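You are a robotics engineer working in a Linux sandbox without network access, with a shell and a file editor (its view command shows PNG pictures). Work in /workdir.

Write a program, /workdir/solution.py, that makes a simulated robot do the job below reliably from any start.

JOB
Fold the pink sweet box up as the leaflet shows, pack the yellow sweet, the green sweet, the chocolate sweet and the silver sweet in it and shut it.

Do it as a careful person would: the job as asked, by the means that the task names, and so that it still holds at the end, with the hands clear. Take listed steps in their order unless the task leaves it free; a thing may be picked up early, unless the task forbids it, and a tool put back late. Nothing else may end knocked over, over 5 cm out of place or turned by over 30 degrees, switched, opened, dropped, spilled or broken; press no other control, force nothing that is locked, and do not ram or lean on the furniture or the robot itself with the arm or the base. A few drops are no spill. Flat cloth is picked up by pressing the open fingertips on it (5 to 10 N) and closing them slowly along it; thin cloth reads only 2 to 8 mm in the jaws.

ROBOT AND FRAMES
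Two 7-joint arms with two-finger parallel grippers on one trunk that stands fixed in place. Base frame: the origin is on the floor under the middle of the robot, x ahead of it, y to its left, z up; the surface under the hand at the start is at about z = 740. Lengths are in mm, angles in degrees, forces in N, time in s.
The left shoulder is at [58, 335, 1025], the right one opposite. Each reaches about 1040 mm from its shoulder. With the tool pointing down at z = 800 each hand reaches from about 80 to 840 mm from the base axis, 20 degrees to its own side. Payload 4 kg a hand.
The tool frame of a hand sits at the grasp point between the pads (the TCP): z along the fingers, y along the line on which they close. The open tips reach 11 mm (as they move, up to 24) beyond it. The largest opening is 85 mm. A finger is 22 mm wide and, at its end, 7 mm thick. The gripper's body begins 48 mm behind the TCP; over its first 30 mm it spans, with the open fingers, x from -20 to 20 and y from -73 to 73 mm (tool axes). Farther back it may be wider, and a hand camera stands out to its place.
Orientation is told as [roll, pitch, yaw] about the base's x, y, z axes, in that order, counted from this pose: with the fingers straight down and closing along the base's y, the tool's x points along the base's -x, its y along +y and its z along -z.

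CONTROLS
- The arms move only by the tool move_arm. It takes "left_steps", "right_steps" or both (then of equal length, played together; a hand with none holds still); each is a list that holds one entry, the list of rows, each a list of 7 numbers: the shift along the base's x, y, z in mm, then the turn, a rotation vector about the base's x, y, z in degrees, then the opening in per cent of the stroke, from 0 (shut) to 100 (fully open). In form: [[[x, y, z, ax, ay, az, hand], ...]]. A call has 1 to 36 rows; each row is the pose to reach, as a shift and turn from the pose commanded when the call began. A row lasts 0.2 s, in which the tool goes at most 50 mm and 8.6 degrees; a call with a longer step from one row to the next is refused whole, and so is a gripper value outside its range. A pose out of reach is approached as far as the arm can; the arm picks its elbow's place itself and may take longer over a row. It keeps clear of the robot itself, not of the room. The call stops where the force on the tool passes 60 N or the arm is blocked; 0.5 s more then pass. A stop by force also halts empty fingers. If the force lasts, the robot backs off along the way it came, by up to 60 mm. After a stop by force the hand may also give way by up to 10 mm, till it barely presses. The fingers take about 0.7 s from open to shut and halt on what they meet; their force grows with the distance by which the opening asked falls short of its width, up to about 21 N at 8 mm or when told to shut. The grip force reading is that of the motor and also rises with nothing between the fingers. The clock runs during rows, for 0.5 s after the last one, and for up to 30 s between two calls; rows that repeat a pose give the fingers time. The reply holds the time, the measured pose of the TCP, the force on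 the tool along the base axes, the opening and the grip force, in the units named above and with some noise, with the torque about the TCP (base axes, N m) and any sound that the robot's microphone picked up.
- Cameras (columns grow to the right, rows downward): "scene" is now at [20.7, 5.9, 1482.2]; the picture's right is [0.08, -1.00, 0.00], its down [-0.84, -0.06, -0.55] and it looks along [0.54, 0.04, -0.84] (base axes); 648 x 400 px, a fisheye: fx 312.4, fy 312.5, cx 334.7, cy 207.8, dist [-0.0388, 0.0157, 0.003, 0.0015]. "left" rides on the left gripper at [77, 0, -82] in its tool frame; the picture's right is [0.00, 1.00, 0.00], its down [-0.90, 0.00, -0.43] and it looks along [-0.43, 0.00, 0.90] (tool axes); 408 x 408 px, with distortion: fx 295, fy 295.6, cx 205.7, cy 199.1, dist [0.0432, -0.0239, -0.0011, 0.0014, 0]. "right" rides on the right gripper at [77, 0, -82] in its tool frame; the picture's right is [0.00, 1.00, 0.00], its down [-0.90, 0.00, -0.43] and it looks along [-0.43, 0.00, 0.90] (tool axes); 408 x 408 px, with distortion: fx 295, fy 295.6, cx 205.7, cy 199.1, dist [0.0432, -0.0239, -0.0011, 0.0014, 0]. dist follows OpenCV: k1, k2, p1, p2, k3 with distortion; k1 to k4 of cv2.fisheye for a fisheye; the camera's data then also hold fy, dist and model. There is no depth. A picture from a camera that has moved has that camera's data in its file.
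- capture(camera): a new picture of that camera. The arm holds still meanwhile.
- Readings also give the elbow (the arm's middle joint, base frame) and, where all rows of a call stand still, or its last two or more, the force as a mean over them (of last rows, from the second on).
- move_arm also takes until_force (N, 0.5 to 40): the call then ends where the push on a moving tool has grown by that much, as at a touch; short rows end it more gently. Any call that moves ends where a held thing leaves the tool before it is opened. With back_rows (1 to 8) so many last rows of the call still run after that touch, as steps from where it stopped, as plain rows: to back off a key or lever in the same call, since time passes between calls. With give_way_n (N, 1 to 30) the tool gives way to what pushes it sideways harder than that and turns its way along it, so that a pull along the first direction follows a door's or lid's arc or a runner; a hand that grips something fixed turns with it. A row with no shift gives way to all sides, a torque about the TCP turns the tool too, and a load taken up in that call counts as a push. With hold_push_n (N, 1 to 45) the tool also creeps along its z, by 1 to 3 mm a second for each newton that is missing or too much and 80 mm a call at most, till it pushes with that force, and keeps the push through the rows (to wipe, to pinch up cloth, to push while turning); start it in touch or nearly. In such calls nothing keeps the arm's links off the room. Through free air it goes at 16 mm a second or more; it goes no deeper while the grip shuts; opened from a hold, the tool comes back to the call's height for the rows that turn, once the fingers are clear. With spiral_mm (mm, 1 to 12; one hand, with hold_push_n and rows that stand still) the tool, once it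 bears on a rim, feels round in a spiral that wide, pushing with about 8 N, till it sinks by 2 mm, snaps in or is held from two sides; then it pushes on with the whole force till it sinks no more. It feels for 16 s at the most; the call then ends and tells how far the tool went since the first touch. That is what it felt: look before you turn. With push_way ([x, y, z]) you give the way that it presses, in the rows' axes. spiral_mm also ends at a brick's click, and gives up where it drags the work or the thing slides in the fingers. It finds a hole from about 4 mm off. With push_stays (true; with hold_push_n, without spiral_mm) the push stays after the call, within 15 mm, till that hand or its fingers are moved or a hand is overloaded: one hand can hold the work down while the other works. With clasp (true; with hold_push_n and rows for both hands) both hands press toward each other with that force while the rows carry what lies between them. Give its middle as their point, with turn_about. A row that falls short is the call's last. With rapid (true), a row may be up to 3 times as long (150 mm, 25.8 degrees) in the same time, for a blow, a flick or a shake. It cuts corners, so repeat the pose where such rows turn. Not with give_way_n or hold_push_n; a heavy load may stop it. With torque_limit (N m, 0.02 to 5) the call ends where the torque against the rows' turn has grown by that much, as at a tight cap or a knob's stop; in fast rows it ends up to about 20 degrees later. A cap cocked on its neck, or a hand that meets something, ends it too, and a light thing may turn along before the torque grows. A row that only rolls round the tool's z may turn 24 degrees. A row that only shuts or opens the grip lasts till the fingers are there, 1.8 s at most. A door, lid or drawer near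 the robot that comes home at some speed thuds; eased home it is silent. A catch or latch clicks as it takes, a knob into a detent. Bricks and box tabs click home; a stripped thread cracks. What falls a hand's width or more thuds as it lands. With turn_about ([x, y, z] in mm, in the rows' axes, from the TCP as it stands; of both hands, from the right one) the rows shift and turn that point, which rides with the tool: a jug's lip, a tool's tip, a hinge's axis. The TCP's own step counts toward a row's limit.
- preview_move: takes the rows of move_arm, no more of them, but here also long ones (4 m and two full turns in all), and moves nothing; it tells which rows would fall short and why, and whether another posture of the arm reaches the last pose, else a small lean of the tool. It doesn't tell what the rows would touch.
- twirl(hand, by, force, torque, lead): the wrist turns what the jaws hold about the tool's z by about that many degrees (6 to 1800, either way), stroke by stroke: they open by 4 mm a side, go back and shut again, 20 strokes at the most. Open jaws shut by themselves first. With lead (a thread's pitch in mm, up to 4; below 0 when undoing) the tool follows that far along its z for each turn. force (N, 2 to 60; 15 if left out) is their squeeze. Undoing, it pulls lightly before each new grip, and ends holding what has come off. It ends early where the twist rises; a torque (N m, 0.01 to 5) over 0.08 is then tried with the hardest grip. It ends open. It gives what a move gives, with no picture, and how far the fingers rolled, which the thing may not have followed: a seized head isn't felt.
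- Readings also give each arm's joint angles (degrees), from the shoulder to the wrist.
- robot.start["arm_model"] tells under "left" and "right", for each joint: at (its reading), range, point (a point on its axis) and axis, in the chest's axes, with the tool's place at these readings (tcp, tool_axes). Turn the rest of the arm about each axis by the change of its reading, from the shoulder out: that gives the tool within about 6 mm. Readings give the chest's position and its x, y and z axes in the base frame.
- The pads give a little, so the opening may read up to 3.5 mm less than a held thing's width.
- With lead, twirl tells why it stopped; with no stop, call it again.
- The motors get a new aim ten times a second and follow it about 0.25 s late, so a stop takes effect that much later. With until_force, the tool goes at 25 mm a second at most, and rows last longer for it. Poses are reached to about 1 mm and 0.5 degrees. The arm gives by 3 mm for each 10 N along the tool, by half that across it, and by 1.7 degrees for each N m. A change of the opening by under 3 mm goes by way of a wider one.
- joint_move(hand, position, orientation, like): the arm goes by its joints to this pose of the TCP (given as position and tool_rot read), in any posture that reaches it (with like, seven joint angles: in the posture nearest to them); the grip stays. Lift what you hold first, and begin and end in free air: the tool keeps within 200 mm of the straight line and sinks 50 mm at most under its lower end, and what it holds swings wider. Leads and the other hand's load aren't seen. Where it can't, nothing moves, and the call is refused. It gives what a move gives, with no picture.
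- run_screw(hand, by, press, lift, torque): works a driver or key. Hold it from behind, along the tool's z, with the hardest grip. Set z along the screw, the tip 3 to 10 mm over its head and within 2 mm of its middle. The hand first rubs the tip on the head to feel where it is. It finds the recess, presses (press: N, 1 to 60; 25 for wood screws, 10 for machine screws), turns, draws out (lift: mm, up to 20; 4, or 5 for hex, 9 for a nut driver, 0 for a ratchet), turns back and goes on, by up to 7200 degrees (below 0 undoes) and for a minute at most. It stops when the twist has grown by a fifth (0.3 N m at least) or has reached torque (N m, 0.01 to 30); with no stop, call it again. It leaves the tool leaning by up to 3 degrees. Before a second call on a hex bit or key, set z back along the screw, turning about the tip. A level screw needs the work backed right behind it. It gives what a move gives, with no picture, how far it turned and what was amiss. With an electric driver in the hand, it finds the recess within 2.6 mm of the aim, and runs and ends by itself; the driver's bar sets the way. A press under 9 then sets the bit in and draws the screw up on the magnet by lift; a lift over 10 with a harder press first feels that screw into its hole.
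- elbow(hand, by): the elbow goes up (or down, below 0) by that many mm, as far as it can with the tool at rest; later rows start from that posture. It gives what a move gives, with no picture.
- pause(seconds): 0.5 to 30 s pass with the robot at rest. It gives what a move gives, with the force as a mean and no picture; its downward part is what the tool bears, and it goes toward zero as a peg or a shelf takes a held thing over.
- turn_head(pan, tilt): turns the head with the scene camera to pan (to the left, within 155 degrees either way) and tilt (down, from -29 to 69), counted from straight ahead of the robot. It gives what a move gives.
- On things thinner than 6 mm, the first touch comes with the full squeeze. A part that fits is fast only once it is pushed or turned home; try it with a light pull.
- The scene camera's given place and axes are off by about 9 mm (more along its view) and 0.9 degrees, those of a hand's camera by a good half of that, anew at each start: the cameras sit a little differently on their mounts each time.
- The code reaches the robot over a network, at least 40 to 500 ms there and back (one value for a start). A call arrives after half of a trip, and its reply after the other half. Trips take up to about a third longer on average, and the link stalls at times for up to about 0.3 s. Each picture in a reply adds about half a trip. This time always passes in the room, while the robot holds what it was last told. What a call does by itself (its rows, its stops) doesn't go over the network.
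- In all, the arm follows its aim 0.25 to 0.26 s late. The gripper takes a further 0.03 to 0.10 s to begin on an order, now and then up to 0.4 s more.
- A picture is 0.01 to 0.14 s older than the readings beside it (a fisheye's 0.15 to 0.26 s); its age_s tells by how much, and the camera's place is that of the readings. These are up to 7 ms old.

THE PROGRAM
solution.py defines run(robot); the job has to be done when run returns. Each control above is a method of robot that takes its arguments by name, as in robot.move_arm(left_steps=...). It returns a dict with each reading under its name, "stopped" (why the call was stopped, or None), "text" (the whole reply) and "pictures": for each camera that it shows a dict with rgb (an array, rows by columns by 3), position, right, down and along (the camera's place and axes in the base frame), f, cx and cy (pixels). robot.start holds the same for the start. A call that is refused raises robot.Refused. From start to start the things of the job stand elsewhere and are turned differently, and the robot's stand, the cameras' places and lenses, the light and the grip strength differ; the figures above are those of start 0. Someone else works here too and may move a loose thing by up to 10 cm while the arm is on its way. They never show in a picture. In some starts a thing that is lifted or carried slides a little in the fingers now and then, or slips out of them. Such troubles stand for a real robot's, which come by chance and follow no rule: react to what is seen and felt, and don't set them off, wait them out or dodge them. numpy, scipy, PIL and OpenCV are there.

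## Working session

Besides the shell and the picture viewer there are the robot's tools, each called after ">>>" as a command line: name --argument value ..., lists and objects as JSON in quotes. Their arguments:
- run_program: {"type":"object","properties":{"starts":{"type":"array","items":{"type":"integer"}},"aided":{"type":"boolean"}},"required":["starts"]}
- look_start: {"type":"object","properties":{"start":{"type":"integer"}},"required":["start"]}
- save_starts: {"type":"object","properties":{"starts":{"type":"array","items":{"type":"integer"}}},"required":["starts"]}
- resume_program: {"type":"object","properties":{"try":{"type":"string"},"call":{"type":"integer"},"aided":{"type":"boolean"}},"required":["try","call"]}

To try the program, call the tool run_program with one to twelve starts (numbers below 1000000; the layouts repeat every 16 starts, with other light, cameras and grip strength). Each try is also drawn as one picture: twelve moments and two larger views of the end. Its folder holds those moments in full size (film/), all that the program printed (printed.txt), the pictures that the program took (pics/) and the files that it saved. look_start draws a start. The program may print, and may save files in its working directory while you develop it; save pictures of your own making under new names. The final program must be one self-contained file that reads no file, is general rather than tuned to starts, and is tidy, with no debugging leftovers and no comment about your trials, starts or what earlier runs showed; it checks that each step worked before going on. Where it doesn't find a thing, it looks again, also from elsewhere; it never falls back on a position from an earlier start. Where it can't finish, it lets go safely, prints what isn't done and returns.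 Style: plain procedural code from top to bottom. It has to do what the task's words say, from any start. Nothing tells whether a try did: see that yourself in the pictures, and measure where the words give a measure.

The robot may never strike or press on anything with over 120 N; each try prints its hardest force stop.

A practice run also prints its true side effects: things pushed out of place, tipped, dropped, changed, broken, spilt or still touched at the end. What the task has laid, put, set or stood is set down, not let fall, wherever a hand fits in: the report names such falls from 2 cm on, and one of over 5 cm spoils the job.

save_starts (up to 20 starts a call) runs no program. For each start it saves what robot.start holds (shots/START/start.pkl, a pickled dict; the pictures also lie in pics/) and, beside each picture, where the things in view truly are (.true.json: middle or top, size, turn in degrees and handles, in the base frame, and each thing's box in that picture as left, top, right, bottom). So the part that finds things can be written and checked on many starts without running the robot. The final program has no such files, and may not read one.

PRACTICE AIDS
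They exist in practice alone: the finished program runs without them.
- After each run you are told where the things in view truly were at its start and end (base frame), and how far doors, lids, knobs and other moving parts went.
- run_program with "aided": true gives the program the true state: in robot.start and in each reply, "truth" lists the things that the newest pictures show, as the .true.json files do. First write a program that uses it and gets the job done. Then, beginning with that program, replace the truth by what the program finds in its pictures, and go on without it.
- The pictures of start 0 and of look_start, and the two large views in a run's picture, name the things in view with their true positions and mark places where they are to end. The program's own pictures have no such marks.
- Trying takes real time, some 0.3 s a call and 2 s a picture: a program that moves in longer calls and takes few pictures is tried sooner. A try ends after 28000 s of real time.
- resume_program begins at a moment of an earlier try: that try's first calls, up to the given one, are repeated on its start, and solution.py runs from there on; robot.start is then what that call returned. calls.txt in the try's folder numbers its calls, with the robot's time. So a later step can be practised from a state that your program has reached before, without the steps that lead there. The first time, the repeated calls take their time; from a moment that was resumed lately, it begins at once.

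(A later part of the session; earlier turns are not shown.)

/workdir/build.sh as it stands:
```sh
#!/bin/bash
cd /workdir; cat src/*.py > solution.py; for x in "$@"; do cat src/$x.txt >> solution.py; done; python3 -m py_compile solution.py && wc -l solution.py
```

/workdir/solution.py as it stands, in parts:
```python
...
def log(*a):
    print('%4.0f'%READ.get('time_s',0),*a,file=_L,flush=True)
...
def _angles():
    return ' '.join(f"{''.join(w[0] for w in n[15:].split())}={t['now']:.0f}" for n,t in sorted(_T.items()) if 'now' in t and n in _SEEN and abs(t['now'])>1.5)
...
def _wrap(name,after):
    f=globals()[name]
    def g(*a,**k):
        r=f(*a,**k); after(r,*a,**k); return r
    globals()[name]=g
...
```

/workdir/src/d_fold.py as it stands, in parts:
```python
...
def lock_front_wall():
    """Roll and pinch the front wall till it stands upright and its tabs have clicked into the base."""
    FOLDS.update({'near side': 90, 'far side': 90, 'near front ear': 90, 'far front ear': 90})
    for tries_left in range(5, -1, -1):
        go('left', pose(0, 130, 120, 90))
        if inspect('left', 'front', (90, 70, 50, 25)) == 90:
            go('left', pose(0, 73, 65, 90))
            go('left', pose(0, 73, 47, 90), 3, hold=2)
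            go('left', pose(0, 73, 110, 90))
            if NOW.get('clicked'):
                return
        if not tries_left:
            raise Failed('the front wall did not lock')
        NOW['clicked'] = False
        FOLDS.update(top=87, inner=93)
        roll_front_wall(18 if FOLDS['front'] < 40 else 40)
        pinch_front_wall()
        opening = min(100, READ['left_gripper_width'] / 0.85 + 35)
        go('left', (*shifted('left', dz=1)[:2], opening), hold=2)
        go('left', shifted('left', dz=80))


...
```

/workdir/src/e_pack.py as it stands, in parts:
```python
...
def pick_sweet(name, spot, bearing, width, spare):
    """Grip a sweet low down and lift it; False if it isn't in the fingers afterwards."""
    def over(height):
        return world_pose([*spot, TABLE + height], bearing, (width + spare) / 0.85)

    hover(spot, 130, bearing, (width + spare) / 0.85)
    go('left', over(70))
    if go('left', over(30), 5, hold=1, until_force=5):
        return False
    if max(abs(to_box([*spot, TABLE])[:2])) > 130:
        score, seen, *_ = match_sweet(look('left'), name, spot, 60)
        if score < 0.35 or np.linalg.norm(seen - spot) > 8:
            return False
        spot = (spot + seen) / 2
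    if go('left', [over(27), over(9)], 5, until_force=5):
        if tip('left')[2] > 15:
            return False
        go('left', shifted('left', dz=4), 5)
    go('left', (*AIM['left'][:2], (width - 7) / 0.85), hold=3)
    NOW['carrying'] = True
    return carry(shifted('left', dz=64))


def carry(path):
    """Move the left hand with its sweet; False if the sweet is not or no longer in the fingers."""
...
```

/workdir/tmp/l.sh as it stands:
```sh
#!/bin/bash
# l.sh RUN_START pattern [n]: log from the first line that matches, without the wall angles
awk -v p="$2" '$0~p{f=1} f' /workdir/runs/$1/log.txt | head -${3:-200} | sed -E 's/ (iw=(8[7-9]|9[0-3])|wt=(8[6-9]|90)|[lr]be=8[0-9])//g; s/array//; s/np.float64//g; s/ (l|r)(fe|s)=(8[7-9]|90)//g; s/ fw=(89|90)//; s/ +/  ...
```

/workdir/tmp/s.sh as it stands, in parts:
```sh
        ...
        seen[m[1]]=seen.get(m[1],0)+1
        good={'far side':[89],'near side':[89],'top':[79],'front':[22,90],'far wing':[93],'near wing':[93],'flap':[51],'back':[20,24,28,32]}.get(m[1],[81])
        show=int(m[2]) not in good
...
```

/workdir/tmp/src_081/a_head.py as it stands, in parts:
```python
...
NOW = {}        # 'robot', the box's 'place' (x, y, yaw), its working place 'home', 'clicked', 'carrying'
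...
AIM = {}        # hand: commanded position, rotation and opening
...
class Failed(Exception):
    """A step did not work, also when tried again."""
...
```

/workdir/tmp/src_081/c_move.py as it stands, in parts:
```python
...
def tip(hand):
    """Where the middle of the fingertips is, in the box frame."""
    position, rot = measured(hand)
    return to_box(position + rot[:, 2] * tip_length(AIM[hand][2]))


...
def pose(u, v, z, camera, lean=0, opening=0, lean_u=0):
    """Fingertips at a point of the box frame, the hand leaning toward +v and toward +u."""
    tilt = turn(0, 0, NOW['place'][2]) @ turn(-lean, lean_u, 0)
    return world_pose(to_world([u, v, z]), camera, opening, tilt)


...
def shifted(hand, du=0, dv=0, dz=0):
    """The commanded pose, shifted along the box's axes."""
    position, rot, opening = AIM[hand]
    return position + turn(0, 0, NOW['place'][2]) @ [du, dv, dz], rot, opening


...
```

>>> run_program --starts '[25,27,29,30]' --aided true

```text
start 25: the program ran to its end; ended at 690 s after 370 calls; force stops 0; side effects: none; picture: runs/088_start25/film.png
truly, at the start (base frame, mm): pink sweet box middle [350.0, -192.0, 741.0], turned -174.0 degrees; yellow sweet middle [457.0, 71.0, 753.0], turned 27.0 degrees; pink sweet box inside top [350.0, -194.0, 743.0], turned -174.0 degrees; green sweet middle [523.0, 105.0, 753.0], turned 27.0 degrees; chocolate sweet middle [423.0, 137.0, 753.0], turned 27.0 degrees; silver sweet middle [489.0, 171.0, 752.0], turned 27.0 degrees; pink sweet box left side middle [466.0, -180.0, 741.0], turned to 0.0 degrees (shut 90.0, open 0.0); pink sweet box left back ear middle [477.0, -282.0, 741.0], turned to 0.0 degrees (shut 90.0, open 0.0); pink sweet box left front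 ear middle [456.0, -78.0, 741.0], turned to -0.0 degrees (shut 90.0, open 0.0); sweet box leaflet middle [740.0, -198.0, 873.0], turned -83.0 degrees; pink sweet box back wall middle [361.0, -294.0, 741.0], turned to -0.0 degrees (shut 90.0, open 0.0); pink sweet box left lid wing middle [477.0, -383.0, 741.0], turned to 0.0 degrees (shut 90.0, open 0.0); pink sweet box front wall middle [339.0, -91.0, 741.0], turned to -0.0 degrees (shut 90.0, open 0.0); sweets tray middle [473.0, 121.0, 746.0], turned 27.0 degrees; pink sweet box wall top middle [336.0, -62.0, 741.0], turned to -0.0 degrees (shut 90.0, open 0.0); pink sweet box lid middle [371.0, -391.0, 741.0], turned to 0.0 degrees (shut 90.0, open 0.0)
truly, at the end (base frame, mm): pink sweet box wall top middle [367.0, -135.0, 793.0], turned to 89.0 degrees (shut 90.0, open 0.0); pink sweet box front wall middle [367.0, -132.0, 767.0], turned to 89.5 degrees (shut 90.0, open 0.0); pink sweet box inner wall middle [367.0, -139.0, 768.0], turned to 91.6 degrees (shut 90.0, open 0.0); pink sweet box lid flap middle [367.0, -143.0, 765.0], turned to 83.4 degrees (shut 90.0, open 0.0); pink sweet box lid middle [366.0, -216.0, 789.0], turned to 94.8 degrees (shut 90.0, open 0.0); pink sweet box left lid wing middle [452.0, -215.0, 770.0], turned to 92.7 degrees (shut 90.0, open 0.0); pink sweet box left side middle [458.0, -210.0, 767.0], turned to 89.7 degrees (shut 90.0, open 0.0); pink sweet box right lid wing middle [279.0, -212.0, 770.0], turned to 89.6 degrees (shut 90.0, open 0.0); pink sweet box right side middle [274.0, -207.0, 767.0], turned to 89.7 degrees (shut 90.0, open 0.0); pink sweet box back wall middle [365.0, -286.0, 767.0], turned to 87.7 degrees (shut 90.0, open 0.0); sweets tray middle [473.0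, 121.0, 746.0], turned 27.0 degrees; sweet box leaflet middle [740.0, -198.0, 873.0], turned -83.0 degrees; folded yellow baby t-shirt middle [520.0, -855.0, 770.0], turned -89.0 degrees; folded yellow baby t-shirt middle [528.0, -852.0, 750.0], turned -91.0 degrees
truly, parts that move: pink sweet box left side turns from 90 (shut) to 0 (open) degrees: 0 at the start, 0 to 161.5 on the way, 89.7 at the end; pink sweet box left back ear turns from 90 (shut) to 0 (open) degrees: 0 at the start, -78.9 to 153.4 on the way, 89.6 at the end; pink sweet box left front ear turns from 90 (shut) to 0 (open) degrees: -0 at the start, -78.8 to 150 on the way, 89.6 at the end; pink sweet box back wall turns from 90 (shut) to 0 (open) degrees: -0 at the start, -0.2 to 90.5 on the way, 87.7 at the end; pink sweet box left lid wing turns from 90 (shut) to 0 (open) degrees: 0 at the start, 0 to 172 on the way, 92.7 at the end; pink sweet box front wall turns from 90 (shut) to 0 (open) degrees: -0 at the start, -0 to 90.5 on the way, 89.5 at the end; pink sweet box wall top turns from 90 (shut) to 0 (open) degrees: -0 at the start, -0 to 135.5 on the way, 89 at the end; pink sweet box lid turns from 90 (shut) to 0 (open) degrees: 0 at the start, -0.2 to 94.8 on the way, 94.8 at the end
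The box is folded, packed and shut.

start 27: the program ran to its end; ended at 729 s after 357 calls; force stops 0; side effects: none; picture: runs/088_start27/film.png
truly, at the start (base frame, mm): pink sweet box middle [444.0, -150.0, 741.0], turned 167.0 degrees; yellow sweet middle [307.0, 188.0, 753.0], turned 15.0 degrees; pink sweet box inside top [443.0, -152.0, 743.0], turned 167.0 degrees; green sweet middle [379.0, 207.0, 753.0], turned 15.0 degrees; chocolate sweet middle [288.0, 259.0, 753.0], turned 15.0 degrees; silver sweet middle [359.0, 279.0, 752.0], turned 15.0 degrees; sweets tray middle [333.0, 233.0, 746.0], turned 15.0 degrees; pink sweet box front wall middle [467.0, -50.0, 741.0], turned to -0.0 degrees (shut 90.0, open 0.0); pink sweet box wall top middle [473.0, -22.0, 741.0], turned to -0.0 degrees (shut 90.0, open 0.0); pink sweet box right side middle [329.0, -124.0, 741.0], turned to 0.0 degrees (shut 90.0, open 0.0); pink sweet box left side middle [558.0, -176.0, 741.0], turned to 0.0 degrees (shut 90.0, open 0.0); pink sweet box inner wall middle [479.0, 6.0, 741.0], turned to -0.0 degrees (shut 90.0, open 0.0); pink sweet box right front ear middle [353.0, -24.0, 741.0], turned to -0.0 degrees (shut 90.0, open 0.0); pink sweet box back wall middle [421.0, -250.0, 741.0], turned to -0.0 degrees (shut 90.0, open 0.0); pink sweet box left front ear middle [581.0, -76.0, 741.0], turned to -0.0 degrees (shut 90.0, open 0.0); pink sweet box right back ear middle [307.0, -223.0, 741.0], turned to 0.0 degrees (shut 90.0, open 0.0)
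truly, at the end (base frame, mm): pink sweet box middle [368.0, -153.0, 741.0], turned 179.0 degrees; pink sweet box wall top middle [369.0, -80.0, 792.0], turned to 91.3 degrees (shut 90.0, open 0.0); pink sweet box front wall middle [369.0, -77.0, 767.0], turned to 89.4 degrees (shut 90.0, open 0.0); pink sweet box inner wall middle [369.0, -84.0, 767.0], turned to 87.9 degrees (shut 90.0, open 0.0); pink sweet box lid flap middle [369.0, -88.0, 768.0], turned to 85.8 degrees (shut 90.0, open 0.0); pink sweet box lid middle [368.0, -160.0, 791.0], turned to 93.9 degrees (shut 90.0, open 0.0); pink sweet box left lid wing middle [454.0, -159.0, 771.0], turned to 93.9 degrees (shut 90.0, open 0.0); pink sweet box right lid wing middle [281.0, -157.0, 771.0], turned to 90.4 degrees (shut 90.0, open 0.0); pink sweet box right side middle [277.0, -152.0, 767.0], turned to 89.5 degrees (shut 90.0, open 0.0); pink sweet box left side middle [460.0, -154.0, 767.0], turned to 89.5 degrees (shut 90.0, open 0.0); pink sweet box back wall middle [368.0, -231.0, 767.0], turned to 87.6 degrees (shut 90.0, open 0.0); sweets tray middle [333.0, 233.0, 746.0], turned 15.0 degrees; sweet box leaflet middle [713.0, -258.0, 873.0], turned -103.0 degrees
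truly, parts that move: pink sweet box front wall turns from 90 (shut) to 0 (open) degrees: -0 at the start, -0 to 90.5 on the way, 89.4 at the end; pink sweet box wall top turns from 90 (shut) to 0 (open) degrees: -0 at the start, -0 to 136.6 on the way, 91.3 at the end; pink sweet box right side turns from 90 (shut) to 0 (open) degrees: 0 at the start, 0 to 161.4 on the way, 89.5 at the end; pink sweet box left side turns from 90 (shut) to 0 (open) degrees: 0 at the start, 0 to 161.4 on the way, 89.5 at the end; pink sweet box inner wall turns from 90 (shut) to 0 (open) degrees: -0 at the start, -0 to 109.8 on the way, 87.9 at the end; pink sweet box right front ear turns from 90 (shut) to 0 (open) degrees: -0 at the start, -78.8 to 148.5 on the way, 89.6 at the end; pink sweet box back wall turns from 90 (shut) to 0 (open) degrees: -0 at the start, -0.2 to 90.5 on the way, 87.6 at the end; pink sweet box left front ear turns from 90 (shut) to 0 (open) degrees: -0 at the start, -78.9 to 148.7 on the way, 89.6 at the end
The box is folded, packed and shut.

start 29: the program ran to its end; ended at 672 s after 380 calls; force stops 0; side effects: none; picture: runs/088_start29/film.png
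truly, at the start (base frame, mm): pink sweet box middle [472.0, -126.0, 741.0], turned -178.0 degrees; yellow sweet middle [540.0, 282.0, 753.0], turned -133.0 degrees; pink sweet box inside top [472.0, -127.0, 743.0], turned -178.0 degrees; green sweet middle [490.0, 228.0, 753.0], turned -133.0 degrees; chocolate sweet middle [594.0, 232.0, 753.0], turned -133.0 degrees; silver sweet middle [544.0, 178.0, 752.0], turned -133.0 degrees; pink sweet box left side middle [589.0, -121.0, 741.0], turned to 0.0 degrees (shut 90.0, open 0.0); pink sweet box back wall middle [476.0, -228.0, 741.0], turned to -0.0 degrees (shut 90.0, open 0.0); pink sweet box left back ear middle [593.0, -223.0, 741.0], turned to 0.0 degrees (shut 90.0, open 0.0); pink sweet box front wall middle [468.0, -23.0, 741.0], turned to -0.0 degrees (shut 90.0, open 0.0); pink sweet box left front ear middle [585.0, -19.0, 741.0], turned to -0.0 degrees (shut 90.0, open 0.0); pink sweet box wall top middle [467.0, 5.0, 741.0], turned to -0.0 degrees (shut 90.0, open 0.0); pink sweet box right side middle [355.0, -130.0, 741.0], turned to 0.0 degrees (shut 90.0, open 0.0); pink sweet box lid middle [480.0, -325.0, 741.0], turned to 0.0 degrees (shut 90.0, open 0.0); pink sweet box right back ear middle [359.0, -232.0, 741.0], turned to 0.0 degrees (shut 90.0, open 0.0); pink sweet box left lid wing middle [587.0, -324.0, 741.0], turned to 0.0 degrees (shut 90.0, open 0.0)
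truly, at the end (base frame, mm): pink sweet box middle [451.0, -147.0, 741.0], turned 179.0 degrees; pink sweet box wall top middle [453.0, -73.0, 792.0], turned to 91.4 degrees (shut 90.0, open 0.0); pink sweet box front wall middle [453.0, -70.0, 767.0], turned to 89.5 degrees (shut 90.0, open 0.0); pink sweet box inner wall middle [453.0, -77.0, 767.0], turned to 89.1 degrees (shut 90.0, open 0.0); pink sweet box lid flap middle [452.0, -81.0, 765.0], turned to 83.3 degrees (shut 90.0, open 0.0); pink sweet box lid middle [451.0, -154.0, 789.0], turned to 94.9 degrees (shut 90.0, open 0.0); pink sweet box right lid wing middle [363.0, -149.0, 770.0], turned to 89.3 degrees (shut 90.0, open 0.0); pink sweet box left lid wing middle [537.0, -154.0, 770.0], turned to 92.9 degrees (shut 90.0, open 0.0); pink sweet box right side middle [359.0, -144.0, 767.0], turned to 89.7 degrees (shut 90.0, open 0.0); pink sweet box left side middle [542.0, -149.0, 767.0], turned to 89.7 degrees (shut 90.0, open 0.0); pink sweet box back wall middle [449.0, -224.0, 767.0], turned to 87.7 degrees (shut 90.0, open 0.0); sweets tray middle [542.0, 230.0, 746.0], turned -133.0 degrees; sweet box leaflet middle [797.0, -125.0, 873.0], turned -102.0 degrees; yellow baby t-shirt middle [413.0, -828.0, 771.0]; folded yellow baby t-shirt middle [620.0, -805.0, 770.0], turned -89.0 degrees; folded yellow baby t-shirt middle [628.0, -802.0, 750.0], turned -91.0 degrees
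truly, parts that move: pink sweet box left side turns from 90 (shut) to 0 (open) degrees: 0 at the start, 0 to 161.4 on the way, 89.7 at the end; pink sweet box back wall turns from 90 (shut) to 0 (open) degrees: -0 at the start, -0.2 to 90.5 on the way, 87.7 at the end; pink sweet box left back ear turns from 90 (shut) to 0 (open) degrees: 0 at the start, -78.8 to 154.7 on the way, 89.5 at the end; pink sweet box front wall turns from 90 (shut) to 0 (open) degrees: -0 at the start, -0 to 90.5 on the way, 89.5 at the end; pink sweet box left front ear turns from 90 (shut) to 0 (open) degrees: -0 at the start, -78.9 to 94.4 on the way, 89.6 at the end; pink sweet box wall top turns from 90 (shut) to 0 (open) degrees: -0 at the start, -0 to 132.6 on the way, 91.4 at the end; pink sweet box right side turns from 90 (shut) to 0 (open) degrees: 0 at the start, 0 to 161.3 on the way, 89.7 at the end; pink sweet box lid turns from 90 (shut) to 0 (open) degrees: 0 at the start, -4 to 94.9 on the way, 94.9 at the end
The box is folded, packed and shut.

start 30: the program ran to its end; ended at 746 s after 358 calls; force stops 0; side effects: none; picture: runs/088_start30/film.png
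truly, at the start (base frame, mm): pink sweet box middle [447.0, -134.0, 741.0], turned 142.0 degrees; yellow sweet middle [468.0, 250.0, 753.0], turned 100.0 degrees; pink sweet box inside top [446.0, -136.0, 743.0], turned 142.0 degrees; green sweet middle [455.0, 323.0, 753.0], turned 100.0 degrees; chocolate sweet middle [395.0, 237.0, 753.0], turned 100.0 degrees; silver sweet middle [382.0, 310.0, 752.0], turned 100.0 degrees; pink sweet box left front ear middle [602.0, -125.0, 741.0], turned to -0.0 degrees (shut 90.0, open 0.0); pink sweet box left side middle [539.0, -206.0, 741.0], turned to -0.0 degrees (shut 90.0, open 0.0); pink sweet box front wall middle [509.0, -53.0, 741.0], turned to -0.0 degrees (shut 90.0, open 0.0); pink sweet box wall top middle [527.0, -30.0, 741.0], turned to -0.0 degrees (shut 90.0, open 0.0); pink sweet box inner wall middle [544.0, -8.0, 741.0], turned to -0.0 degrees (shut 90.0, open 0.0); sweet box leaflet middle [782.0, -148.0, 873.0], turned -77.0 degrees; pink sweet box left back ear middle [477.0, -286.0, 741.0], turned to 0.0 degrees (shut 90.0, open 0.0); pink sweet box back wall middle [384.0, -216.0, 741.0], turned to -0.0 degrees (shut 90.0, open 0.0); sweets tray middle [425.0, 280.0, 746.0], turned 100.0 degrees; pink sweet box right front ear middle [416.0, 18.0, 741.0], turned to -0.0 degrees (shut 90.0, open 0.0)
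truly, at the end (base frame, mm): pink sweet box wall top middle [455.0, -67.0, 792.0], turned to 92.5 degrees (shut 90.0, open 0.0); pink sweet box front wall middle [455.0, -64.0, 767.0], turned to 89.5 degrees (shut 90.0, open 0.0); pink sweet box inner wall middle [455.0, -70.0, 767.0], turned to 88.0 degrees (shut 90.0, open 0.0); pink sweet box lid flap middle [455.0, -75.0, 765.0], turned to 83.2 degrees (shut 90.0, open 0.0); pink sweet box lid middle [454.0, -148.0, 789.0], turned to 94.9 degrees (shut 90.0, open 0.0); pink sweet box right lid wing middle [366.0, -144.0, 770.0], turned to 89.5 degrees (shut 90.0, open 0.0); pink sweet box left lid wing middle [539.0, -147.0, 770.0], turned to 93.6 degrees (shut 90.0, open 0.0); pink sweet box right side middle [362.0, -139.0, 767.0], turned to 89.7 degrees (shut 90.0, open 0.0); pink sweet box left side middle [545.0, -142.0, 767.0], turned to 89.7 degrees (shut 90.0, open 0.0); pink sweet box back wall middle [452.0, -218.0, 767.0], turned to 87.7 degrees (shut 90.0, open 0.0); sweets tray middle [425.0, 280.0, 746.0], turned 100.0 degrees; sweet box leaflet middle [782.0, -148.0, 873.0], turned -77.0 degrees
truly, parts that move: pink sweet box left front ear turns from 90 (shut) to 0 (open) degrees: -0 at the start, -78.8 to 145.9 on the way, 89.6 at the end; pink sweet box left side turns from 90 (shut) to 0 (open) degrees: -0 at the start, -0 to 161.6 on the way, 89.7 at the end; pink sweet box front wall turns from 90 (shut) to 0 (open) degrees: -0 at the start, -0 to 90.5 on the way, 89.5 at the end; pink sweet box wall top turns from 90 (shut) to 0 (open) degrees: -0 at the start, -0 to 133.5 on the way, 92.5 at the end; pink sweet box inner wall turns from 90 (shut) to 0 (open) degrees: -0 at the start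, -0 to 108.8 on the way, 88 at the end; pink sweet box left back ear turns from 90 (shut) to 0 (open) degrees: 0 at the start, -78.8 to 151.4 on the way, 89.4 at the end; pink sweet box back wall turns from 90 (shut) to 0 (open) degrees: -0 at the start, -0.2 to 90.5 on the way, 87.7 at the end; pink sweet box right front ear turns from 90 (shut) to 0 (open) degrees: -0 at the start, -77.7 to 150.8 on the way, 89.6 at the end
The box is folded, packed and shut.
```

```bash
cd /workdir; sed -i "s/'front':\[22,90\]/'front':[22,25,90]/" tmp/s.sh; tmp/s.sh 088 25 27 29 30 | sed -E 's/ (fw|iw|[lr][a-z]+w|[lr]s|wt|[lr][bf]e)=(8[6-9]|9[0-4])//g' | cut -c1-130; for s in 25 27 29 30; do grep -h "inspect front" runs/088_start$s/log.txt | sed -E 's/\[0\.[^]]*\] //' | cut -c1-50 | tr '\n' ';'; echo; sed -n '/inspect front 25/,/== fold_front/p' runs/088_start$s/log.txt | grep -o -E " w[0-9.]+|click" | tr '\n' ' '; echo; done
```

```text
--- 25
 45 survey [ 350.1 -192.5 5.7] err [ 0.1 -0.5 -0.3] home [ 365. -210. 0.] 
 470 FAILED ['persist', 'pack_sweets', 'pack_sweet', 'pack_sweet', 'find_sweet'] the green sweet was not found
 605 lid (30, -4, (0.05488749699919251)) l=4 lf=53 wt=85 [ 0.6 -0.1 -0.3]
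 666 lid (88, 90, (0.059448854822520304)) bw=88 l=95 lf=84 [ 1.3 -0.6 -0.3]
 683 lid (88, 90, (0.06128530131198577)) bw=88 l=95 lf=83 [ 1.3 -0.3 -0.4]
 683 END bw=88 l=95 lf=83 [ 1.3 -0.3 -0.4]
elbow 342.3
--- 27
 41 survey [ 443.7 -149.8 -13.1] err [-0.3 0.2 -0.1] home [ 365. -160. 0.] 
 652 lid (24, 4, (0.045964145799859184)) lf=54 [0.2 1.2 0.4]
 720 lid (88, 94, (0.06617721009755607)) bw=88 l=94 lf=86 [1.9 0.4 0.9]
 720 END bw=88 l=94 lf=86 [1.9 0.4 0.9]
elbow 374.1
--- 29
 45 survey [ 472.2 -125.1 2.3] err [0.2 0.9 0.3] home [ 450. -145. 0.] 
 568 picked silver True (87.0, 31, 15) w 31.9 f 27.9 l tip [ 58.2 176. 70.9] F [-0.7 -0.3 -1.7] (([516., 26., 812.]), -126.0, 0)
 585 lid (24, 4, (0.04793203510121316)) lf=52 [-0.1 3. -0.1]
 649 lid (88, 90, (0.053938378239009925)) bw=88 l=95 lf=83 [1.1 1.8 0.1]
 666 lid (88, 94, (0.05404068026147876)) bw=88 l=95 lf=83 [ 0.5 1.6 -0.5]
 666 END bw=88 l=95 lf=83 [ 0.5 1.6 -0.5]
elbow 337.0
--- 30
 51 survey [ 447. -134. -37.5] err [0. 0. 0.5] home [ 450. -145. 0.] 
 646 lid (24, 4, (0.046719931209917236)) lf=52 [0.1 2.4 0. ]
 716 lid (88, 90, (0.05551407163272137)) bw=88 l=94 lf=85 [0.4 2.8 1.1]
 737 lid (88, 90, (0.05951104719571186)) bw=88 l=95 lf=83 [0.5 3.2 1.3]
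 737 END bw=88 l=95 lf=83 [0.5 3.2 1.3]
elbow 327.5
 213   inspect front 22 err [-0.6  0.5 -0.7] fw=23; 214   inspect front 25 err [ 0.4  0.9 -1. ] fw=23; 243   inspect front 90 err [-4.2  0.7  0. ] fw=90;
 w85.3  w85.3  w30.0  w27.9  w27.9  w9.2 click click  w9.6 
 233   inspect front 22 err [-0.6 -0.2 -0.3] fw=24; 236   inspect front 25 err [-0.5  0.9 -0.3] fw=24; 274   inspect front 90 err [-3.2  0.2  0.8] fw=89;
 w84.8  w85.4  w28.2  w28.0  w29.6  w23.8  w23.1  w20.2  w15.6  w9.6 click click  w9.6 
 215   inspect front 22 err [ 0.3 -0.5  0.3] fw=24; 217   inspect front 25 err [0.3 1.3 0.3] fw=24 iw; 246   inspect front 90 err [-2.   0.7  0.9] fw=90;
 w85.3  w85.3  w28.5  w28.5  w28.5  w15.5  w9.2 click click  w9.6 
 243   inspect front 22 err [-0.4  0.6 -0.3] fw=25; 246   inspect front 25 err [-0.5  2.2 -0.2] fw=25; 278   inspect front 90 err [-4.2  2.   0.6] fw=90;
 w84.8  w84.8  w27.8  w27.8  w27.8  w19.2  w9.2 click click  w10.0 
```

```bash
cd /workdir && sed -i 's/(90, 70, 50, 25))/(90, 70, 50, 22))/' src/d_fold.py && tmp/l.sh 088_start25 "packed yellow" 32 110; tmp/l.sh 088_start29 "packed choc" 14 150
```

```text
 447 packed yellow [33.3 -29.1 12. ] (42.0, 0)
 451 match 242 left green 400 0.08 yaw 45 err [-4.5 4.2]
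 457 match 245 left green 400 0.02 yaw 144 err [-152.2 -343.5]
 470 match 248 left green 400 0.00 yaw 0 err [-23. -5.]
 470 FAILED ['persist', 'pack_sweets', 'pack_sweet', 'pack_sweet', 'find_sweet'] the green sweet was not found
 483 match 253 left green 400 0.62 yaw 30 err [-1.5 -1.9]
 488 match 256 left green 130 0.79 yaw 27 err [0.5 -0.9]
 498 match 261 left green 60 0.85 yaw 27 err [-0.5 0.1]
 503 picked green True (27.0, 34, 15) w 34.0 f 34.8 l tip [153.9 316.3 70.4] F [-0.6 -0.6 -0.5] (([523., 105.,
 507 locate 267 ('left',) moved 5.0 err [0.2 0.4 -1.1] mis [0.06, 0.0]
 518 match 274 left green 130 0.68 yaw 90 err [0.2 -1.6]
 518 packed green [-32.1 -28.6 12. ] (88.0, 0)
 524 match 277 left chocolate 400 0.85 yaw 30 err [0.1 3. ]
 528 match 280 left chocolate 130 0.91 yaw 27 err [0.1 0. ]
 537 match 285 left chocolate 60 0.88 yaw 27 err [1.1 0. ]
 542 picked chocolate True (117.0, 40, 15) w 39.9 f 34.4 l tip [44.3 349.1 70. ] F [0.4 -0.2 -0.4] (([423., 13
 545 locate 291 ('left',) moved 4.2 err [-0.8 -0.6 -0. ] mis [0.05, 0.14]
 557 match 298 left chocolate 130 0.93 yaw 0 err [1.2 -0.6]
 557 packed chocolate [-32.7 26. 12. ] (-1.0, 0)
 561 match 301 left silver 400 0.87 yaw 60 err [-1.3 -3.3]
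 565 match 304 left silver 130 0.95 yaw 60 err [-0.3 -1.3]
 575 match 309 left silver 60 0.92 yaw 63 err [-0.3 -1.3]
 580 picked silver True (60.0, 31, 15) w 31.6 f 34.6 l tip [116.4 382.4 70.4] F [1.4 -0.5 -1. ] (([489., 170.,
 584 locate 315 ('left',) moved 0.7 err [-0.3 -0.2 0. ] mis [0.05, 0.13]
 595 match 322 left silver 130 0.94 yaw 87 err [-0.3 -2.2]
 595 packed silver [33.8 27.8 11. ] (56.0, 0)
 597 match 325 left silver 130 0.94 yaw 87 err [-0.3 -2.2]
 602 == pack_sweets call 328 j7 {'left': 146.0, 'right': 35.7, 'el': 286.6} iw=94 l=4 lf=53 wt=85
 605 lid (30, -4, (0.05488749699919251)) iw=94 llw=94 l=4 lf=53 rlw=90 wt=85 [0.6 -0.1 -0.3]
 614 locate 335 ('left',) moved 3.5 err [-1. -2.5 -0.5] mis [0.06, 0.03]
 620 press True l tip [-0.1 72.5 59.3] F [-1. 0.3 14.6]
 620 locate 341 ('left', 'right') moved 2.1 err [0.2 -3.3 -0.8] mis [0.06, 0.05, 0.18]
 519 packed chocolate [-32.8 25.8 12. ] (-92.0, 0)
 523 match 292 left silver 400 0.88 yaw 78 err [-0.9 -1.1]
 527 match 295 left silver 130 0.95 yaw 81 err [0.1 -0.1]
 535 match 300 left silver 60 0.95 yaw 81 err [0.1 -0.1]
 540 picked silver True (81.0, 31, 15) w 32.1 f 24.4 l tip [80.4 327.3 70.5] F [-0.3 -0.1 0.7] (([543., 178., 816.]), -132.0, 0)
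 540 ! call 304 move_arm ['stopped in row 11 (left hand): the held thing left the tool; the commanded pose is now the measured one']
 547 match 308 left silver 130 0.12 yaw 0 err [-10.2 -10.7]
 552 match 311 left silver 400 0.90 yaw 90 err [0.4 5.3]
 555 match 314 left silver 130 0.96 yaw 87 err [0.4 1.3]
 563 match 319 left silver 60 0.92 yaw 90 err [0.4 3.3]
 568 picked silver True (87.0, 31, 15) w 31.9 f 27.9 l tip [58.2 176. 70.9] F [-0.7 -0.3 -1.7] (([516., 26., 812.]), -126.0, 0)
 570 locate 325 ('left',) moved 2.4 err [-0.7 0.3 -0.5] mis [0.06, 0.1]
 580 match 332 left silver 130 0.94 yaw 90 err [0.3 -0.7]
 580 packed silver [33.1 25.6 11. ] (-125.0, 0)
```

```bash
cd /workdir && python3 - <<'E'
p='src/e_pack.py'; s=open(p).read()
a="""    NOW['carrying'] = True
    return carry(shifted('left', dz=64))
"""
b="""    NOW['carrying'] = True
    if tip('left')[1] < 135:
        return carry(shifted('left', dz=64))
    return carry([shifted('left', dz=28)] + [pose(0, 135, z, 90, 0, AIM['left'][2]) for z in (36, 72)])
"""
assert a in s
s=s.replace(a,b).replace('''"""Grip a sweet low down and lift it; False if it isn't in the fingers afterwards."""''','''"""Grip a sweet and carry it low to the box, then up; False if it isn't in the fingers afterwards."""''')
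open(p,'w').write(s)
E
cat > src/x2.txt <<'E'

_IN=[]; _CNT={}
_PLANS=[{'fold_side':4,'turn_ear':2,'roll_front_wall':3,'crease_lid':17,'raise_back_wall':10,'place_sweet':2,'tuck_flap':3},
        {'slide_blank':4,'fold_near_side':13,'lift_front_wall':5,'pinch_front_wall':3,'fold_back_ears':8,'pick_sweet':5,'push_lid_over':9}]
def _mark(name):
    f=globals()[name]
    def g(*a,**k):
        _IN.append(name)
        try: return f(*a,**k)
        finally: _IN.pop()
    globals()[name]=g
for _n in {*_PLANS[0],*_PLANS[1]}: _mark(_n)
def _inject(r,*a,**k):
    plan=_PLANS[int(NOW['robot'].start['left_position'][2]*10)%2 if 0 else _WHICH[0]]
    for n in _IN:
        _CNT[n]=_CNT.get(n,0)+1
        if _CNT[n]==plan.get(n): log('  INJECT',n,_angles()); raise Failed('injected in '+n)
_wrap('move',_inject)
_WHICH=[0]
_wrap('survey',lambda r:_WHICH.__setitem__(0,int(NOW['place'][0]>550)))
E
./build.sh debug x2
```

```text
1326 solution.py
```

>>> run_program --starts '[31,1]' --aided true

```text
start 31: the program ran to its end; ended at 1038 s after 552 calls; force stops 2, the hardest at 77 N; side effects: none; picture: runs/089_start31/film.png
truly, at the start (base frame, mm): pink sweet box middle [340.0, -208.0, 741.0], turned -168.0 degrees; yellow sweet middle [443.0, 250.0, 753.0], turned -108.0 degrees; pink sweet box inside top [341.0, -210.0, 743.0], turned -168.0 degrees; green sweet middle [419.0, 180.0, 753.0], turned -108.0 degrees; chocolate sweet middle [513.0, 227.0, 753.0], turned -108.0 degrees; silver sweet middle [490.0, 157.0, 752.0], turned -108.0 degrees; sweets tray middle [466.0, 203.0, 746.0], turned -108.0 degrees; pink sweet box left side middle [455.0, -183.0, 741.0], turned to 0.0 degrees (shut 90.0, open 0.0); pink sweet box left front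 ear middle [433.0, -83.0, 741.0], turned to -0.0 degrees (shut 90.0, open 0.0); pink sweet box front wall middle [319.0, -108.0, 741.0], turned to -0.0 degrees (shut 90.0, open 0.0); sweet box leaflet middle [692.0, -201.0, 873.0], turned -74.0 degrees; pink sweet box wall top middle [313.0, -80.0, 741.0], turned to -0.0 degrees (shut 90.0, open 0.0); pink sweet box left back ear middle [476.0, -283.0, 741.0], turned to 0.0 degrees (shut 90.0, open 0.0); pink sweet box inner wall middle [307.0, -52.0, 741.0], turned to -0.0 degrees (shut 90.0, open 0.0); pink sweet box back wall middle [362.0, -308.0, 741.0], turned to -0.0 degrees (shut 90.0, open 0.0); pink sweet box right side middle [226.0, -233.0, 741.0], turned to 0.0 degrees (shut 90.0, open 0.0)
truly, at the end (base frame, mm): pink sweet box middle [342.0, -119.0, 741.0], turned 173.0 degrees; yellow sweet middle [370.0, -154.0, 752.0], turned -82.0 degrees; pink sweet box inside top [342.0, -121.0, 743.0], turned 173.0 degrees; green sweet middle [304.0, -145.0, 752.0], turned -97.0 degrees; chocolate sweet middle [311.0, -92.0, 752.0], turned -97.0 degrees; silver sweet middle [378.0, -97.0, 751.0], turned -130.0 degrees; pink sweet box wall top middle [350.0, -46.0, 792.0], turned to 90.7 degrees (shut 90.0, open 0.0); pink sweet box front wall middle [351.0, -43.0, 767.0], turned to 89.4 degrees (shut 90.0, open 0.0); pink sweet box inner wall middle [350.0, -50.0, 767.0], turned to 88.5 degrees (shut 90.0, open 0.0); pink sweet box lid flap middle [337.0, -164.0, 912.0], turned to 90.1 degrees (shut 90.0, open 0.0); pink sweet box lid middle [332.0, -205.0, 850.0], turned to 54.9 degrees (shut 90.0, open 0.0); pink sweet box right lid wing middle [248.0, -176.0, 848.0], turned to 89.0 degrees (shut 90.0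, open 0.0); pink sweet box right side middle [251.0, -109.0, 767.0], turned to 89.4 degrees (shut 90.0, open 0.0); pink sweet box left lid wing middle [420.0, -196.0, 848.0], turned to 93.3 degrees (shut 90.0, open 0.0); pink sweet box left side middle [433.0, -129.0, 767.0], turned to 89.4 degrees (shut 90.0, open 0.0); pink sweet box right back ear middle [271.0, -186.0, 767.0], turned to 86.9 degrees (shut 90.0, open 0.0)
truly, parts that move: pink sweet box left side turns from 90 (shut) to 0 (open) degrees: 0 at the start, 0 to 161.9 on the way, 89.4 at the end; pink sweet box left front ear turns from 90 (shut) to 0 (open) degrees: -0 at the start, -78.9 to 101 on the way, 89.6 at the end; pink sweet box front wall turns from 90 (shut) to 0 (open) degrees: -0 at the start, -0 to 91.4 on the way, 89.4 at the end; pink sweet box wall top turns from 90 (shut) to 0 (open) degrees: -0 at the start, -0 to 134.6 on the way, 90.7 at the end; pink sweet box left back ear turns from 90 (shut) to 0 (open) degrees: 0 at the start, -78.8 to 155.6 on the way, 90.2 at the end; pink sweet box inner wall turns from 90 (shut) to 0 (open) degrees: -0 at the start, -0.6 to 108.5 on the way, 88.5 at the end; pink sweet box back wall turns from 90 (shut) to 0 (open) degrees: -0 at the start, -0.2 to 90.5 on the way, 52.3 at the end; pink sweet box right side turns from 90 (shut) to 0 (open) degrees: 0 at the start, 0 to 161.4 on the way, 89.4 at the end
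The left hand could not be drawn back: a move was stopped (stopped in row 8 (left hand): the arm was blocked (upper arm on something outside); the commanded pose is now the measured one).
The left hand could not be drawn back: a move was stopped (stopped in row 7 (left hand): the arm was blocked (upper arm on something outside); the commanded pose is now the measured one).
Stopped, as a move was stopped (stopped in row 9 (right hand): the force on the tool passed its limit at 77 N (the readings are from after the stop); the commanded pose is now the measured one). Not done: shutting the lid.

start 1: the program ran to its end; ended at 929 s after 506 calls; force stops 2, the hardest at 65 N; side effects: none; picture: runs/089_start1/film.png
truly, at the start (base frame, mm): pink sweet box middle [585.0, -123.0, 741.0], turned -170.0 degrees; yellow sweet middle [586.0, 249.0, 753.0], turned 132.0 degrees; pink sweet box inside top [586.0, -125.0, 743.0], turned -170.0 degrees; green sweet middle [536.0, 304.0, 753.0], turned 132.0 degrees; chocolate sweet middle [531.0, 199.0, 753.0], turned 132.0 degrees; silver sweet middle [481.0, 254.0, 752.0], turned 132.0 degrees; pink sweet box right side middle [470.0, -143.0, 741.0], turned to 0.0 degrees (shut 90.0, open 0.0); pink sweet box right back ear middle [487.0, -243.0, 741.0], turned to 0.0 degrees (shut 90.0, open 0.0); pink sweet box back wall middle [603.0, -224.0, 741.0], turned to -0.0 degrees (shut 90.0, open 0.0); pink sweet box right front ear middle [453.0, -42.0, 741.0], turned to -0.0 degrees (shut 90.0, open 0.0); pink sweet box front wall middle [568.0, -22.0, 741.0], turned to -0.0 degrees (shut 90.0, open 0.0); pink sweet box right lid wing middle [514.0, -341.0, 741.0], turned to 0.0 degrees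 (shut 90.0, open 0.0); pink sweet box lid middle [619.0, -319.0, 741.0], turned to 0.0 degrees (shut 90.0, open 0.0); pink sweet box wall top middle [563.0, 6.0, 741.0], turned to -0.0 degrees (shut 90.0, open 0.0); pink sweet box left side middle [701.0, -103.0, 741.0], turned to 0.0 degrees (shut 90.0, open 0.0); pink sweet box left back ear middle [718.0, -204.0, 741.0], turned to 0.0 degrees (shut 90.0, open 0.0)
truly, at the end (base frame, mm): pink sweet box middle [486.0, -70.0, 742.0], turned -179.0 degrees; pink sweet box lid flap middle [485.0, -7.0, 812.0], turned to 90.1 degrees (shut 90.0, open 0.0); pink sweet box lid middle [486.0, -81.0, 813.0], turned to 77.7 degrees (shut 90.0, open 0.0); pink sweet box wall top middle [484.0, 3.0, 792.0], turned to 95.2 degrees (shut 90.0, open 0.0); pink sweet box inner wall middle [485.0, 0.0, 767.0], turned to 84.2 degrees (shut 90.0, open 0.0); pink sweet box front wall middle [484.0, 7.0, 767.0], turned to 89.4 degrees (shut 90.0, open 0.0); pink sweet box right lid wing middle [399.0, -75.0, 795.0], turned to 89.9 degrees (shut 90.0, open 0.0); pink sweet box left lid wing middle [572.0, -71.0, 795.0], turned to 92.2 degrees (shut 90.0, open 0.0); pink sweet box right side middle [395.0, -72.0, 767.0], turned to 89.8 degrees (shut 90.0, open 0.0); pink sweet box left side middle [578.0, -68.0, 767.0], turned to 89.8 degrees (shut 90.0, open 0.0); pink sweet box back wall middle [488.0, -148.0, 767.0], turned to 86.0 degrees (shut 90.0, open 0.0); sweets tray middle [533.0, 252.0, 746.0], turned 132.0 degrees; sweet box leaflet middle [889.0, -88.0, 873.0], turned -75.0 degrees
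truly, parts that move: pink sweet box right side turns from 90 (shut) to 0 (open) degrees: 0 at the start, 0 to 161.2 on the way, 89.8 at the end; pink sweet box right back ear turns from 90 (shut) to 0 (open) degrees: 0 at the start, -78.7 to 154 on the way, 89.4 at the end; pink sweet box back wall turns from 90 (shut) to 0 (open) degrees: -0 at the start, -0.2 to 90.5 on the way, 86 at the end; pink sweet box right front ear turns from 90 (shut) to 0 (open) degrees: -0 at the start, -78.7 to 148.5 on the way, 89.6 at the end; pink sweet box front wall turns from 90 (shut) to 0 (open) degrees: -0 at the start, -0 to 90.9 on the way, 89.4 at the end; pink sweet box right lid wing turns from 90 (shut) to 0 (open) degrees: 0 at the start, 0 to 172 on the way, 89.9 at the end; pink sweet box lid turns from 90 (shut) to 0 (open) degrees: 0 at the start, -0.3 to 77.9 on the way, 77.7 at the end; pink sweet box wall top turns from 90 (shut) to 0 (open) degrees: -0 at the start, -0 to 135 on the way, 95.2 at the end
Stopped, as a move was stopped (stopped in row 11 (left hand): the force on the tool passed its limit at 65 N (the readings are from after the stop); the commanded pose is now the measured one). Not done: shutting the lid.
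```

```bash
cd /workdir; for s in 31 1; do echo "--- $s"; tmp/l.sh 089_start$s "survey" 400 200 | grep -E "INJECT|FAILED|! call|lid \(|==|END|press False|packed|inspect (front|back) |moved ([8-9]|[0-9][0-9]+)\." | grep -v "heard: click" | sed -E "s/j7 \{[^}]*'el': ([0-9]+)[^}]*\}/el \1/; s/\[0\.[0-9]+, [^]]*\]//; s/\(the readings.*//; s/; the commanded.*//" | cut -c1-170; done
```

```text
--- 31
 69 == slide_blank call 28 el 359 
 92 INJECT fold_side ls=48
 92 FAILED ['persist', 'fold_far_side', 'fold_side', 'crease', 'go', '_inject'] injected in fold_side
 101 locate 48 ('left',) moved 17.1 err [0.3 -0.2 -0.1] mis 
 147 == fold_far_side call 72 el 242 lbe=-40
 189 == fold_near_side call 94 el 144 rbe=-39 rfe=-39 rs=86
 206 INJECT turn_ear lbe=-40 rbe=-39 rfe=154 rs=83
 206 FAILED ['persist', 'fold_front', 'turn_ear', 'go', '_inject'] injected in turn_ear
 282 inspect front 22  err [0.5 -0.9 -0.4] fw=25 iw=2 lbe=-40 lfe=78 ls=83 rbe=-38 rfe=83 rs=82 wt=72
 285 inspect front 22  err [0.6 -0.9 -0.4] fw=25 iw=2 lbe=-40 lfe=78 ls=83 rbe=-38 rfe=83 rs=82 wt=72
 302 INJECT roll_front_wall iw=55 lbe=-40 lfe=92 rbe=-38 rfe=92 wt=98
 302 FAILED ['persist', 'fold_front', 'lock_front_wall', 'roll_front_wall', 'go', '_inject'] injected in roll_front_wall
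 302 ! call 152 move_arm ['stopped in row 4 (left hand): the held thing left the tool
 324 inspect front 50  err [-3.9 0.2 0.6] fw=51 iw=28 lbe=-40 lfe=85 rbe=-38 rfe=84 rs=86 wt=73
 352 inspect front 90  err [-4.1 0.1 0.6] iw=95 lbe=-40 rbe=-38 wt=85
 362 == fold_front call 187 el 232 lbe=-40 rbe=-38
 402 == fold_back_ears call 210 el 125 ls=92 rs=92
 453 INJECT crease_lid llw=95 ls=91 rs=91
 453 FAILED ['persist', 'crease_lid', 'crease', 'meet_edge', 'go', '_inject'] injected in crease_lid
 462 locate 241 ('left',) moved 35.4 err [-1.5 -0.8 0.4] mis 
 529 == crease_lid call 272 el 72 llw=95 ls=91 lf=53 rlw=92 rs=91
 556 INJECT raise_back_wall bw=27 lf=53 rlw=90
 556 FAILED ['persist', 'raise_back_wall', 'go', '_inject'] injected in raise_back_wall
 563 locate 293 ('left',) moved 13.7 err [-0.6 0.3 1.1] mis 
 601 inspect back 12  err [-1.1 0.2 0.3] bw=14 llw=94 lf=90
 637 inspect back 24  err [-0.4 0.8 0.4] bw=28 llw=94 lf=90
 637 == raise_back_wall call 335 el 162 bw=28 llw=94 lf=90
 670 INJECT place_sweet bw=28 llw=94 l=-2 lf=90 rlw=89
 670 FAILED ['persist', 'pack_sweets', 'pack_sweet', 'pack_sweet', 'place_sweet', 'over_slot', 'carry', 'go', '_inject'] injected in place_sweet
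 720 packed yellow [32.4 -30.1 12. ] (-71.0, 0)
 761 packed green [-33.2 -28.2 12. ] (-86.0, 0)
 802 packed chocolate [-33. 24.6 12. ] (-86.0, 0)
 843 packed silver [34.1 26. 11. ] (-119.0, 0)
 846 == pack_sweets call 457 el 283 bw=28 llw=94 l=-2
 850 lid (24, 4, (0.054438500834207676)) llw=94 l=-2 lf=90 rlw=89 [0.6 1.2 -0. ]
 898 INJECT tuck_flap bw=90 lbe=90 llw=94 l=63 lf=106 rbe=90 rlw=89
 898 FAILED ['persist', 'shut_lid', 'tuck_flap', '_inject'] injected in tuck_flap
 908 lid (48, 36, (0.055961947935984614)) llw=94 l=35 lf=90 rlw=89 [0.1 0.6 0.1]
 973 lid (42, 60, (0.07295131985590834)) llw=94 l=53 lf=90 rlw=89 [-0.7 0.2 -0. ]
 996 ! call 530 move_arm ['stopped in row 10 (right hand): the force on the tool passed its limit at 73 N 
 998 FAILED ['persist', 'shut_lid', 'push_lid_over', 'go', 'move'] a move was stopped (stopped in row 10 (right hand): the force on the tool passed its limit at 73 N 
 998 ! call 531 move_arm ['the left upper arm leant on something, up to 24 N', 'stopped in row 8 (left hand): the arm was blocked (upper arm on something outside)
1001 ! call 532 move_arm ['the left upper arm leant on something, up to 12 N']
1004 ! call 533 joint_move ['the left upper arm leant on something, up to 11 N']
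1005 ! call 534 move_arm ['the left upper arm leant on something, up to 11 N']
1007 lid (48, 60, (0.06825931839236789)) llw=94 l=55 lf=90 rlw=89 [0. 1.4 -0.4]
1029 ! call 548 move_arm ['stopped in row 9 (right hand): the force on the tool passed its limit at 77 N 
1032 FAILED ['persist', 'shut_lid', 'push_lid_over', 'go', 'move'] a move was stopped (stopped in row 9 (right hand): the force on the tool passed its limit at 77 N 
1032 ! call 549 move_arm ['the left upper arm leant on something, up to 61 N', 'stopped in row 7 (left hand): the arm was blocked (upper arm on something outside)
1034 ! call 550 move_arm ['the left upper arm leant on something, up to 12 N']
1036 ! call 551 joint_move ['the left upper arm leant on something, up to 10 N']
1037 END llw=93 l=55 lf=90 rlw=89 wt=91 [-0.5 -14.7 6.8]
--- 1
 62 INJECT slide_blank 
 62 FAILED ['persist', 'slide_blank', '_inject'] injected in slide_blank
 70 locate 31 ('left', 'right') moved 111.7 err [0.4 1.4 0.3] mis 
 70 == slide_blank call 31 el 504 
 117 == fold_far_side call 54 el 356 lbe=-39
 157 INJECT fold_near_side lfe=-38 ls=85 rbe=-38 rfe=-38 rs=85
 157 FAILED ['persist', 'fold_near_side', 'go', '_inject'] injected in fold_near_side
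 183 == fold_near_side call 91 el 279 ls=85 rbe=-38 rfe=-38 rs=85
 250 INJECT lift_front_wall fw=22 iw=4 lfe=81 ls=82 rbe=-38 rfe=78 rs=82 wt=72
 250 FAILED ['persist', 'fold_front', 'lift_front_wall', 'go', '_inject'] injected in lift_front_wall
 282 inspect front 22  err [0.2 -2. 0. ] fw=29 iw=4 lfe=81 ls=83 rbe=-38 rfe=78 rs=82 wt=72
 284 inspect front 22  err [0.1 -2.3 0. ] fw=29 iw=4 lfe=81 ls=83 rbe=-38 rfe=78 rs=82 wt=72
 305 INJECT pinch_front_wall iw=63 rbe=-38 wt=97
 305 FAILED ['persist', 'fold_front', 'lock_front_wall', 'pinch_front_wall', 'go', '_inject'] injected in pinch_front_wall
 327 inspect front 50  err [-0.5 -0.4 0.2] fw=50 iw=31 lfe=83 ls=85 rbe=-38 rfe=83 rs=85 wt=73
 368 inspect front 90  err [-0.4 -0.4 -0.1] rbe=-38
 378 == fold_front call 202 el 387 rbe=-38
 404 INJECT fold_back_ears lbe=-38
 404 FAILED ['persist', 'fold_back_ears', 'turn_ear', 'go', '_inject'] injected in fold_back_ears
 413 locate 224 ('left',) moved 11.1 err [0.6 2.8 -0. ] mis 
 441 == fold_back_ears call 242 el 263
 535 == crease_lid call 284 el 170 llw=94 lf=53 rlw=94
 568 inspect back 24  err [1. 2.5 -0. ] bw=26 llw=94 lf=53
 568 == raise_back_wall call 305 el 264 bw=26 llw=94 lf=53
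 590 INJECT pick_sweet bw=26 llw=94 lf=53 rlw=90
 590 FAILED ['persist', 'pack_sweets', 'pack_sweet', 'pack_sweet', 'pick_sweet', 'go', '_inject'] injected in pick_sweet
 633 packed yellow [32.6 -31.1 12. ] (148.0, 0)
 691 packed green [-33.4 -32. 12. ] (-180.0, 0)
 731 packed chocolate [-33.4 26. 12. ] (-179.0, 0)
 771 packed silver [32.3 26.9 11. ] (124.0, 0)
 774 == pack_sweets call 430 el 287 bw=26 llw=94
 777 lid (18, 12, (0.060039085118702956)) llw=94 lf=53 rlw=90 [-0. 2.4 -0.1]
 814 INJECT push_lid_over bw=90 l=63 lf=52 rbe=90 rlw=90
 814 FAILED ['persist', 'shut_lid', 'push_lid_over', 'go', '_inject'] injected in push_lid_over
 824 lid (48, 36, (0.04733224445351844)) llw=94 l=35 lf=53 rlw=90 [0.1 3. -0.1]
 877 ! call 482 move_arm ['stopped in row 7 (left hand): the held thing left the tool
 895 lid (88, 78, (0.05911885699119742)) bw=86 llw=93 l=78 lf=90 rlw=90 wt=95 [0.4 2.3 0.1]
 904 ! call 493 move_arm ['stopped in row 11 (left hand): the force on the tool passed its limit at 63 N 
 907 FAILED ['persist', 'shut_lid', 'seat_lid', 'go', 'move'] a move was stopped (stopped in row 11 (left hand): the force on the tool passed its limit at 63 N 
 912 lid (88, 74, (0.06083606330457251)) bw=86 iw=84 llw=93 l=78 lf=90 rlw=90 wt=95 [0.9 3.4 1.5]
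 922 ! call 502 move_arm ['stopped in row 11 (left hand): the force on the tool passed its limit at 65 N 
 925 FAILED ['persist', 'shut_lid', 'seat_lid', 'go', 'move'] a move was stopped (stopped in row 11 (left hand): the force on the tool passed its limit at 65 N 
 929 END bw=86 iw=84 llw=92 l=78 lf=90 rlw=90 wt=95 [-1.1 7.4 1.5]
```

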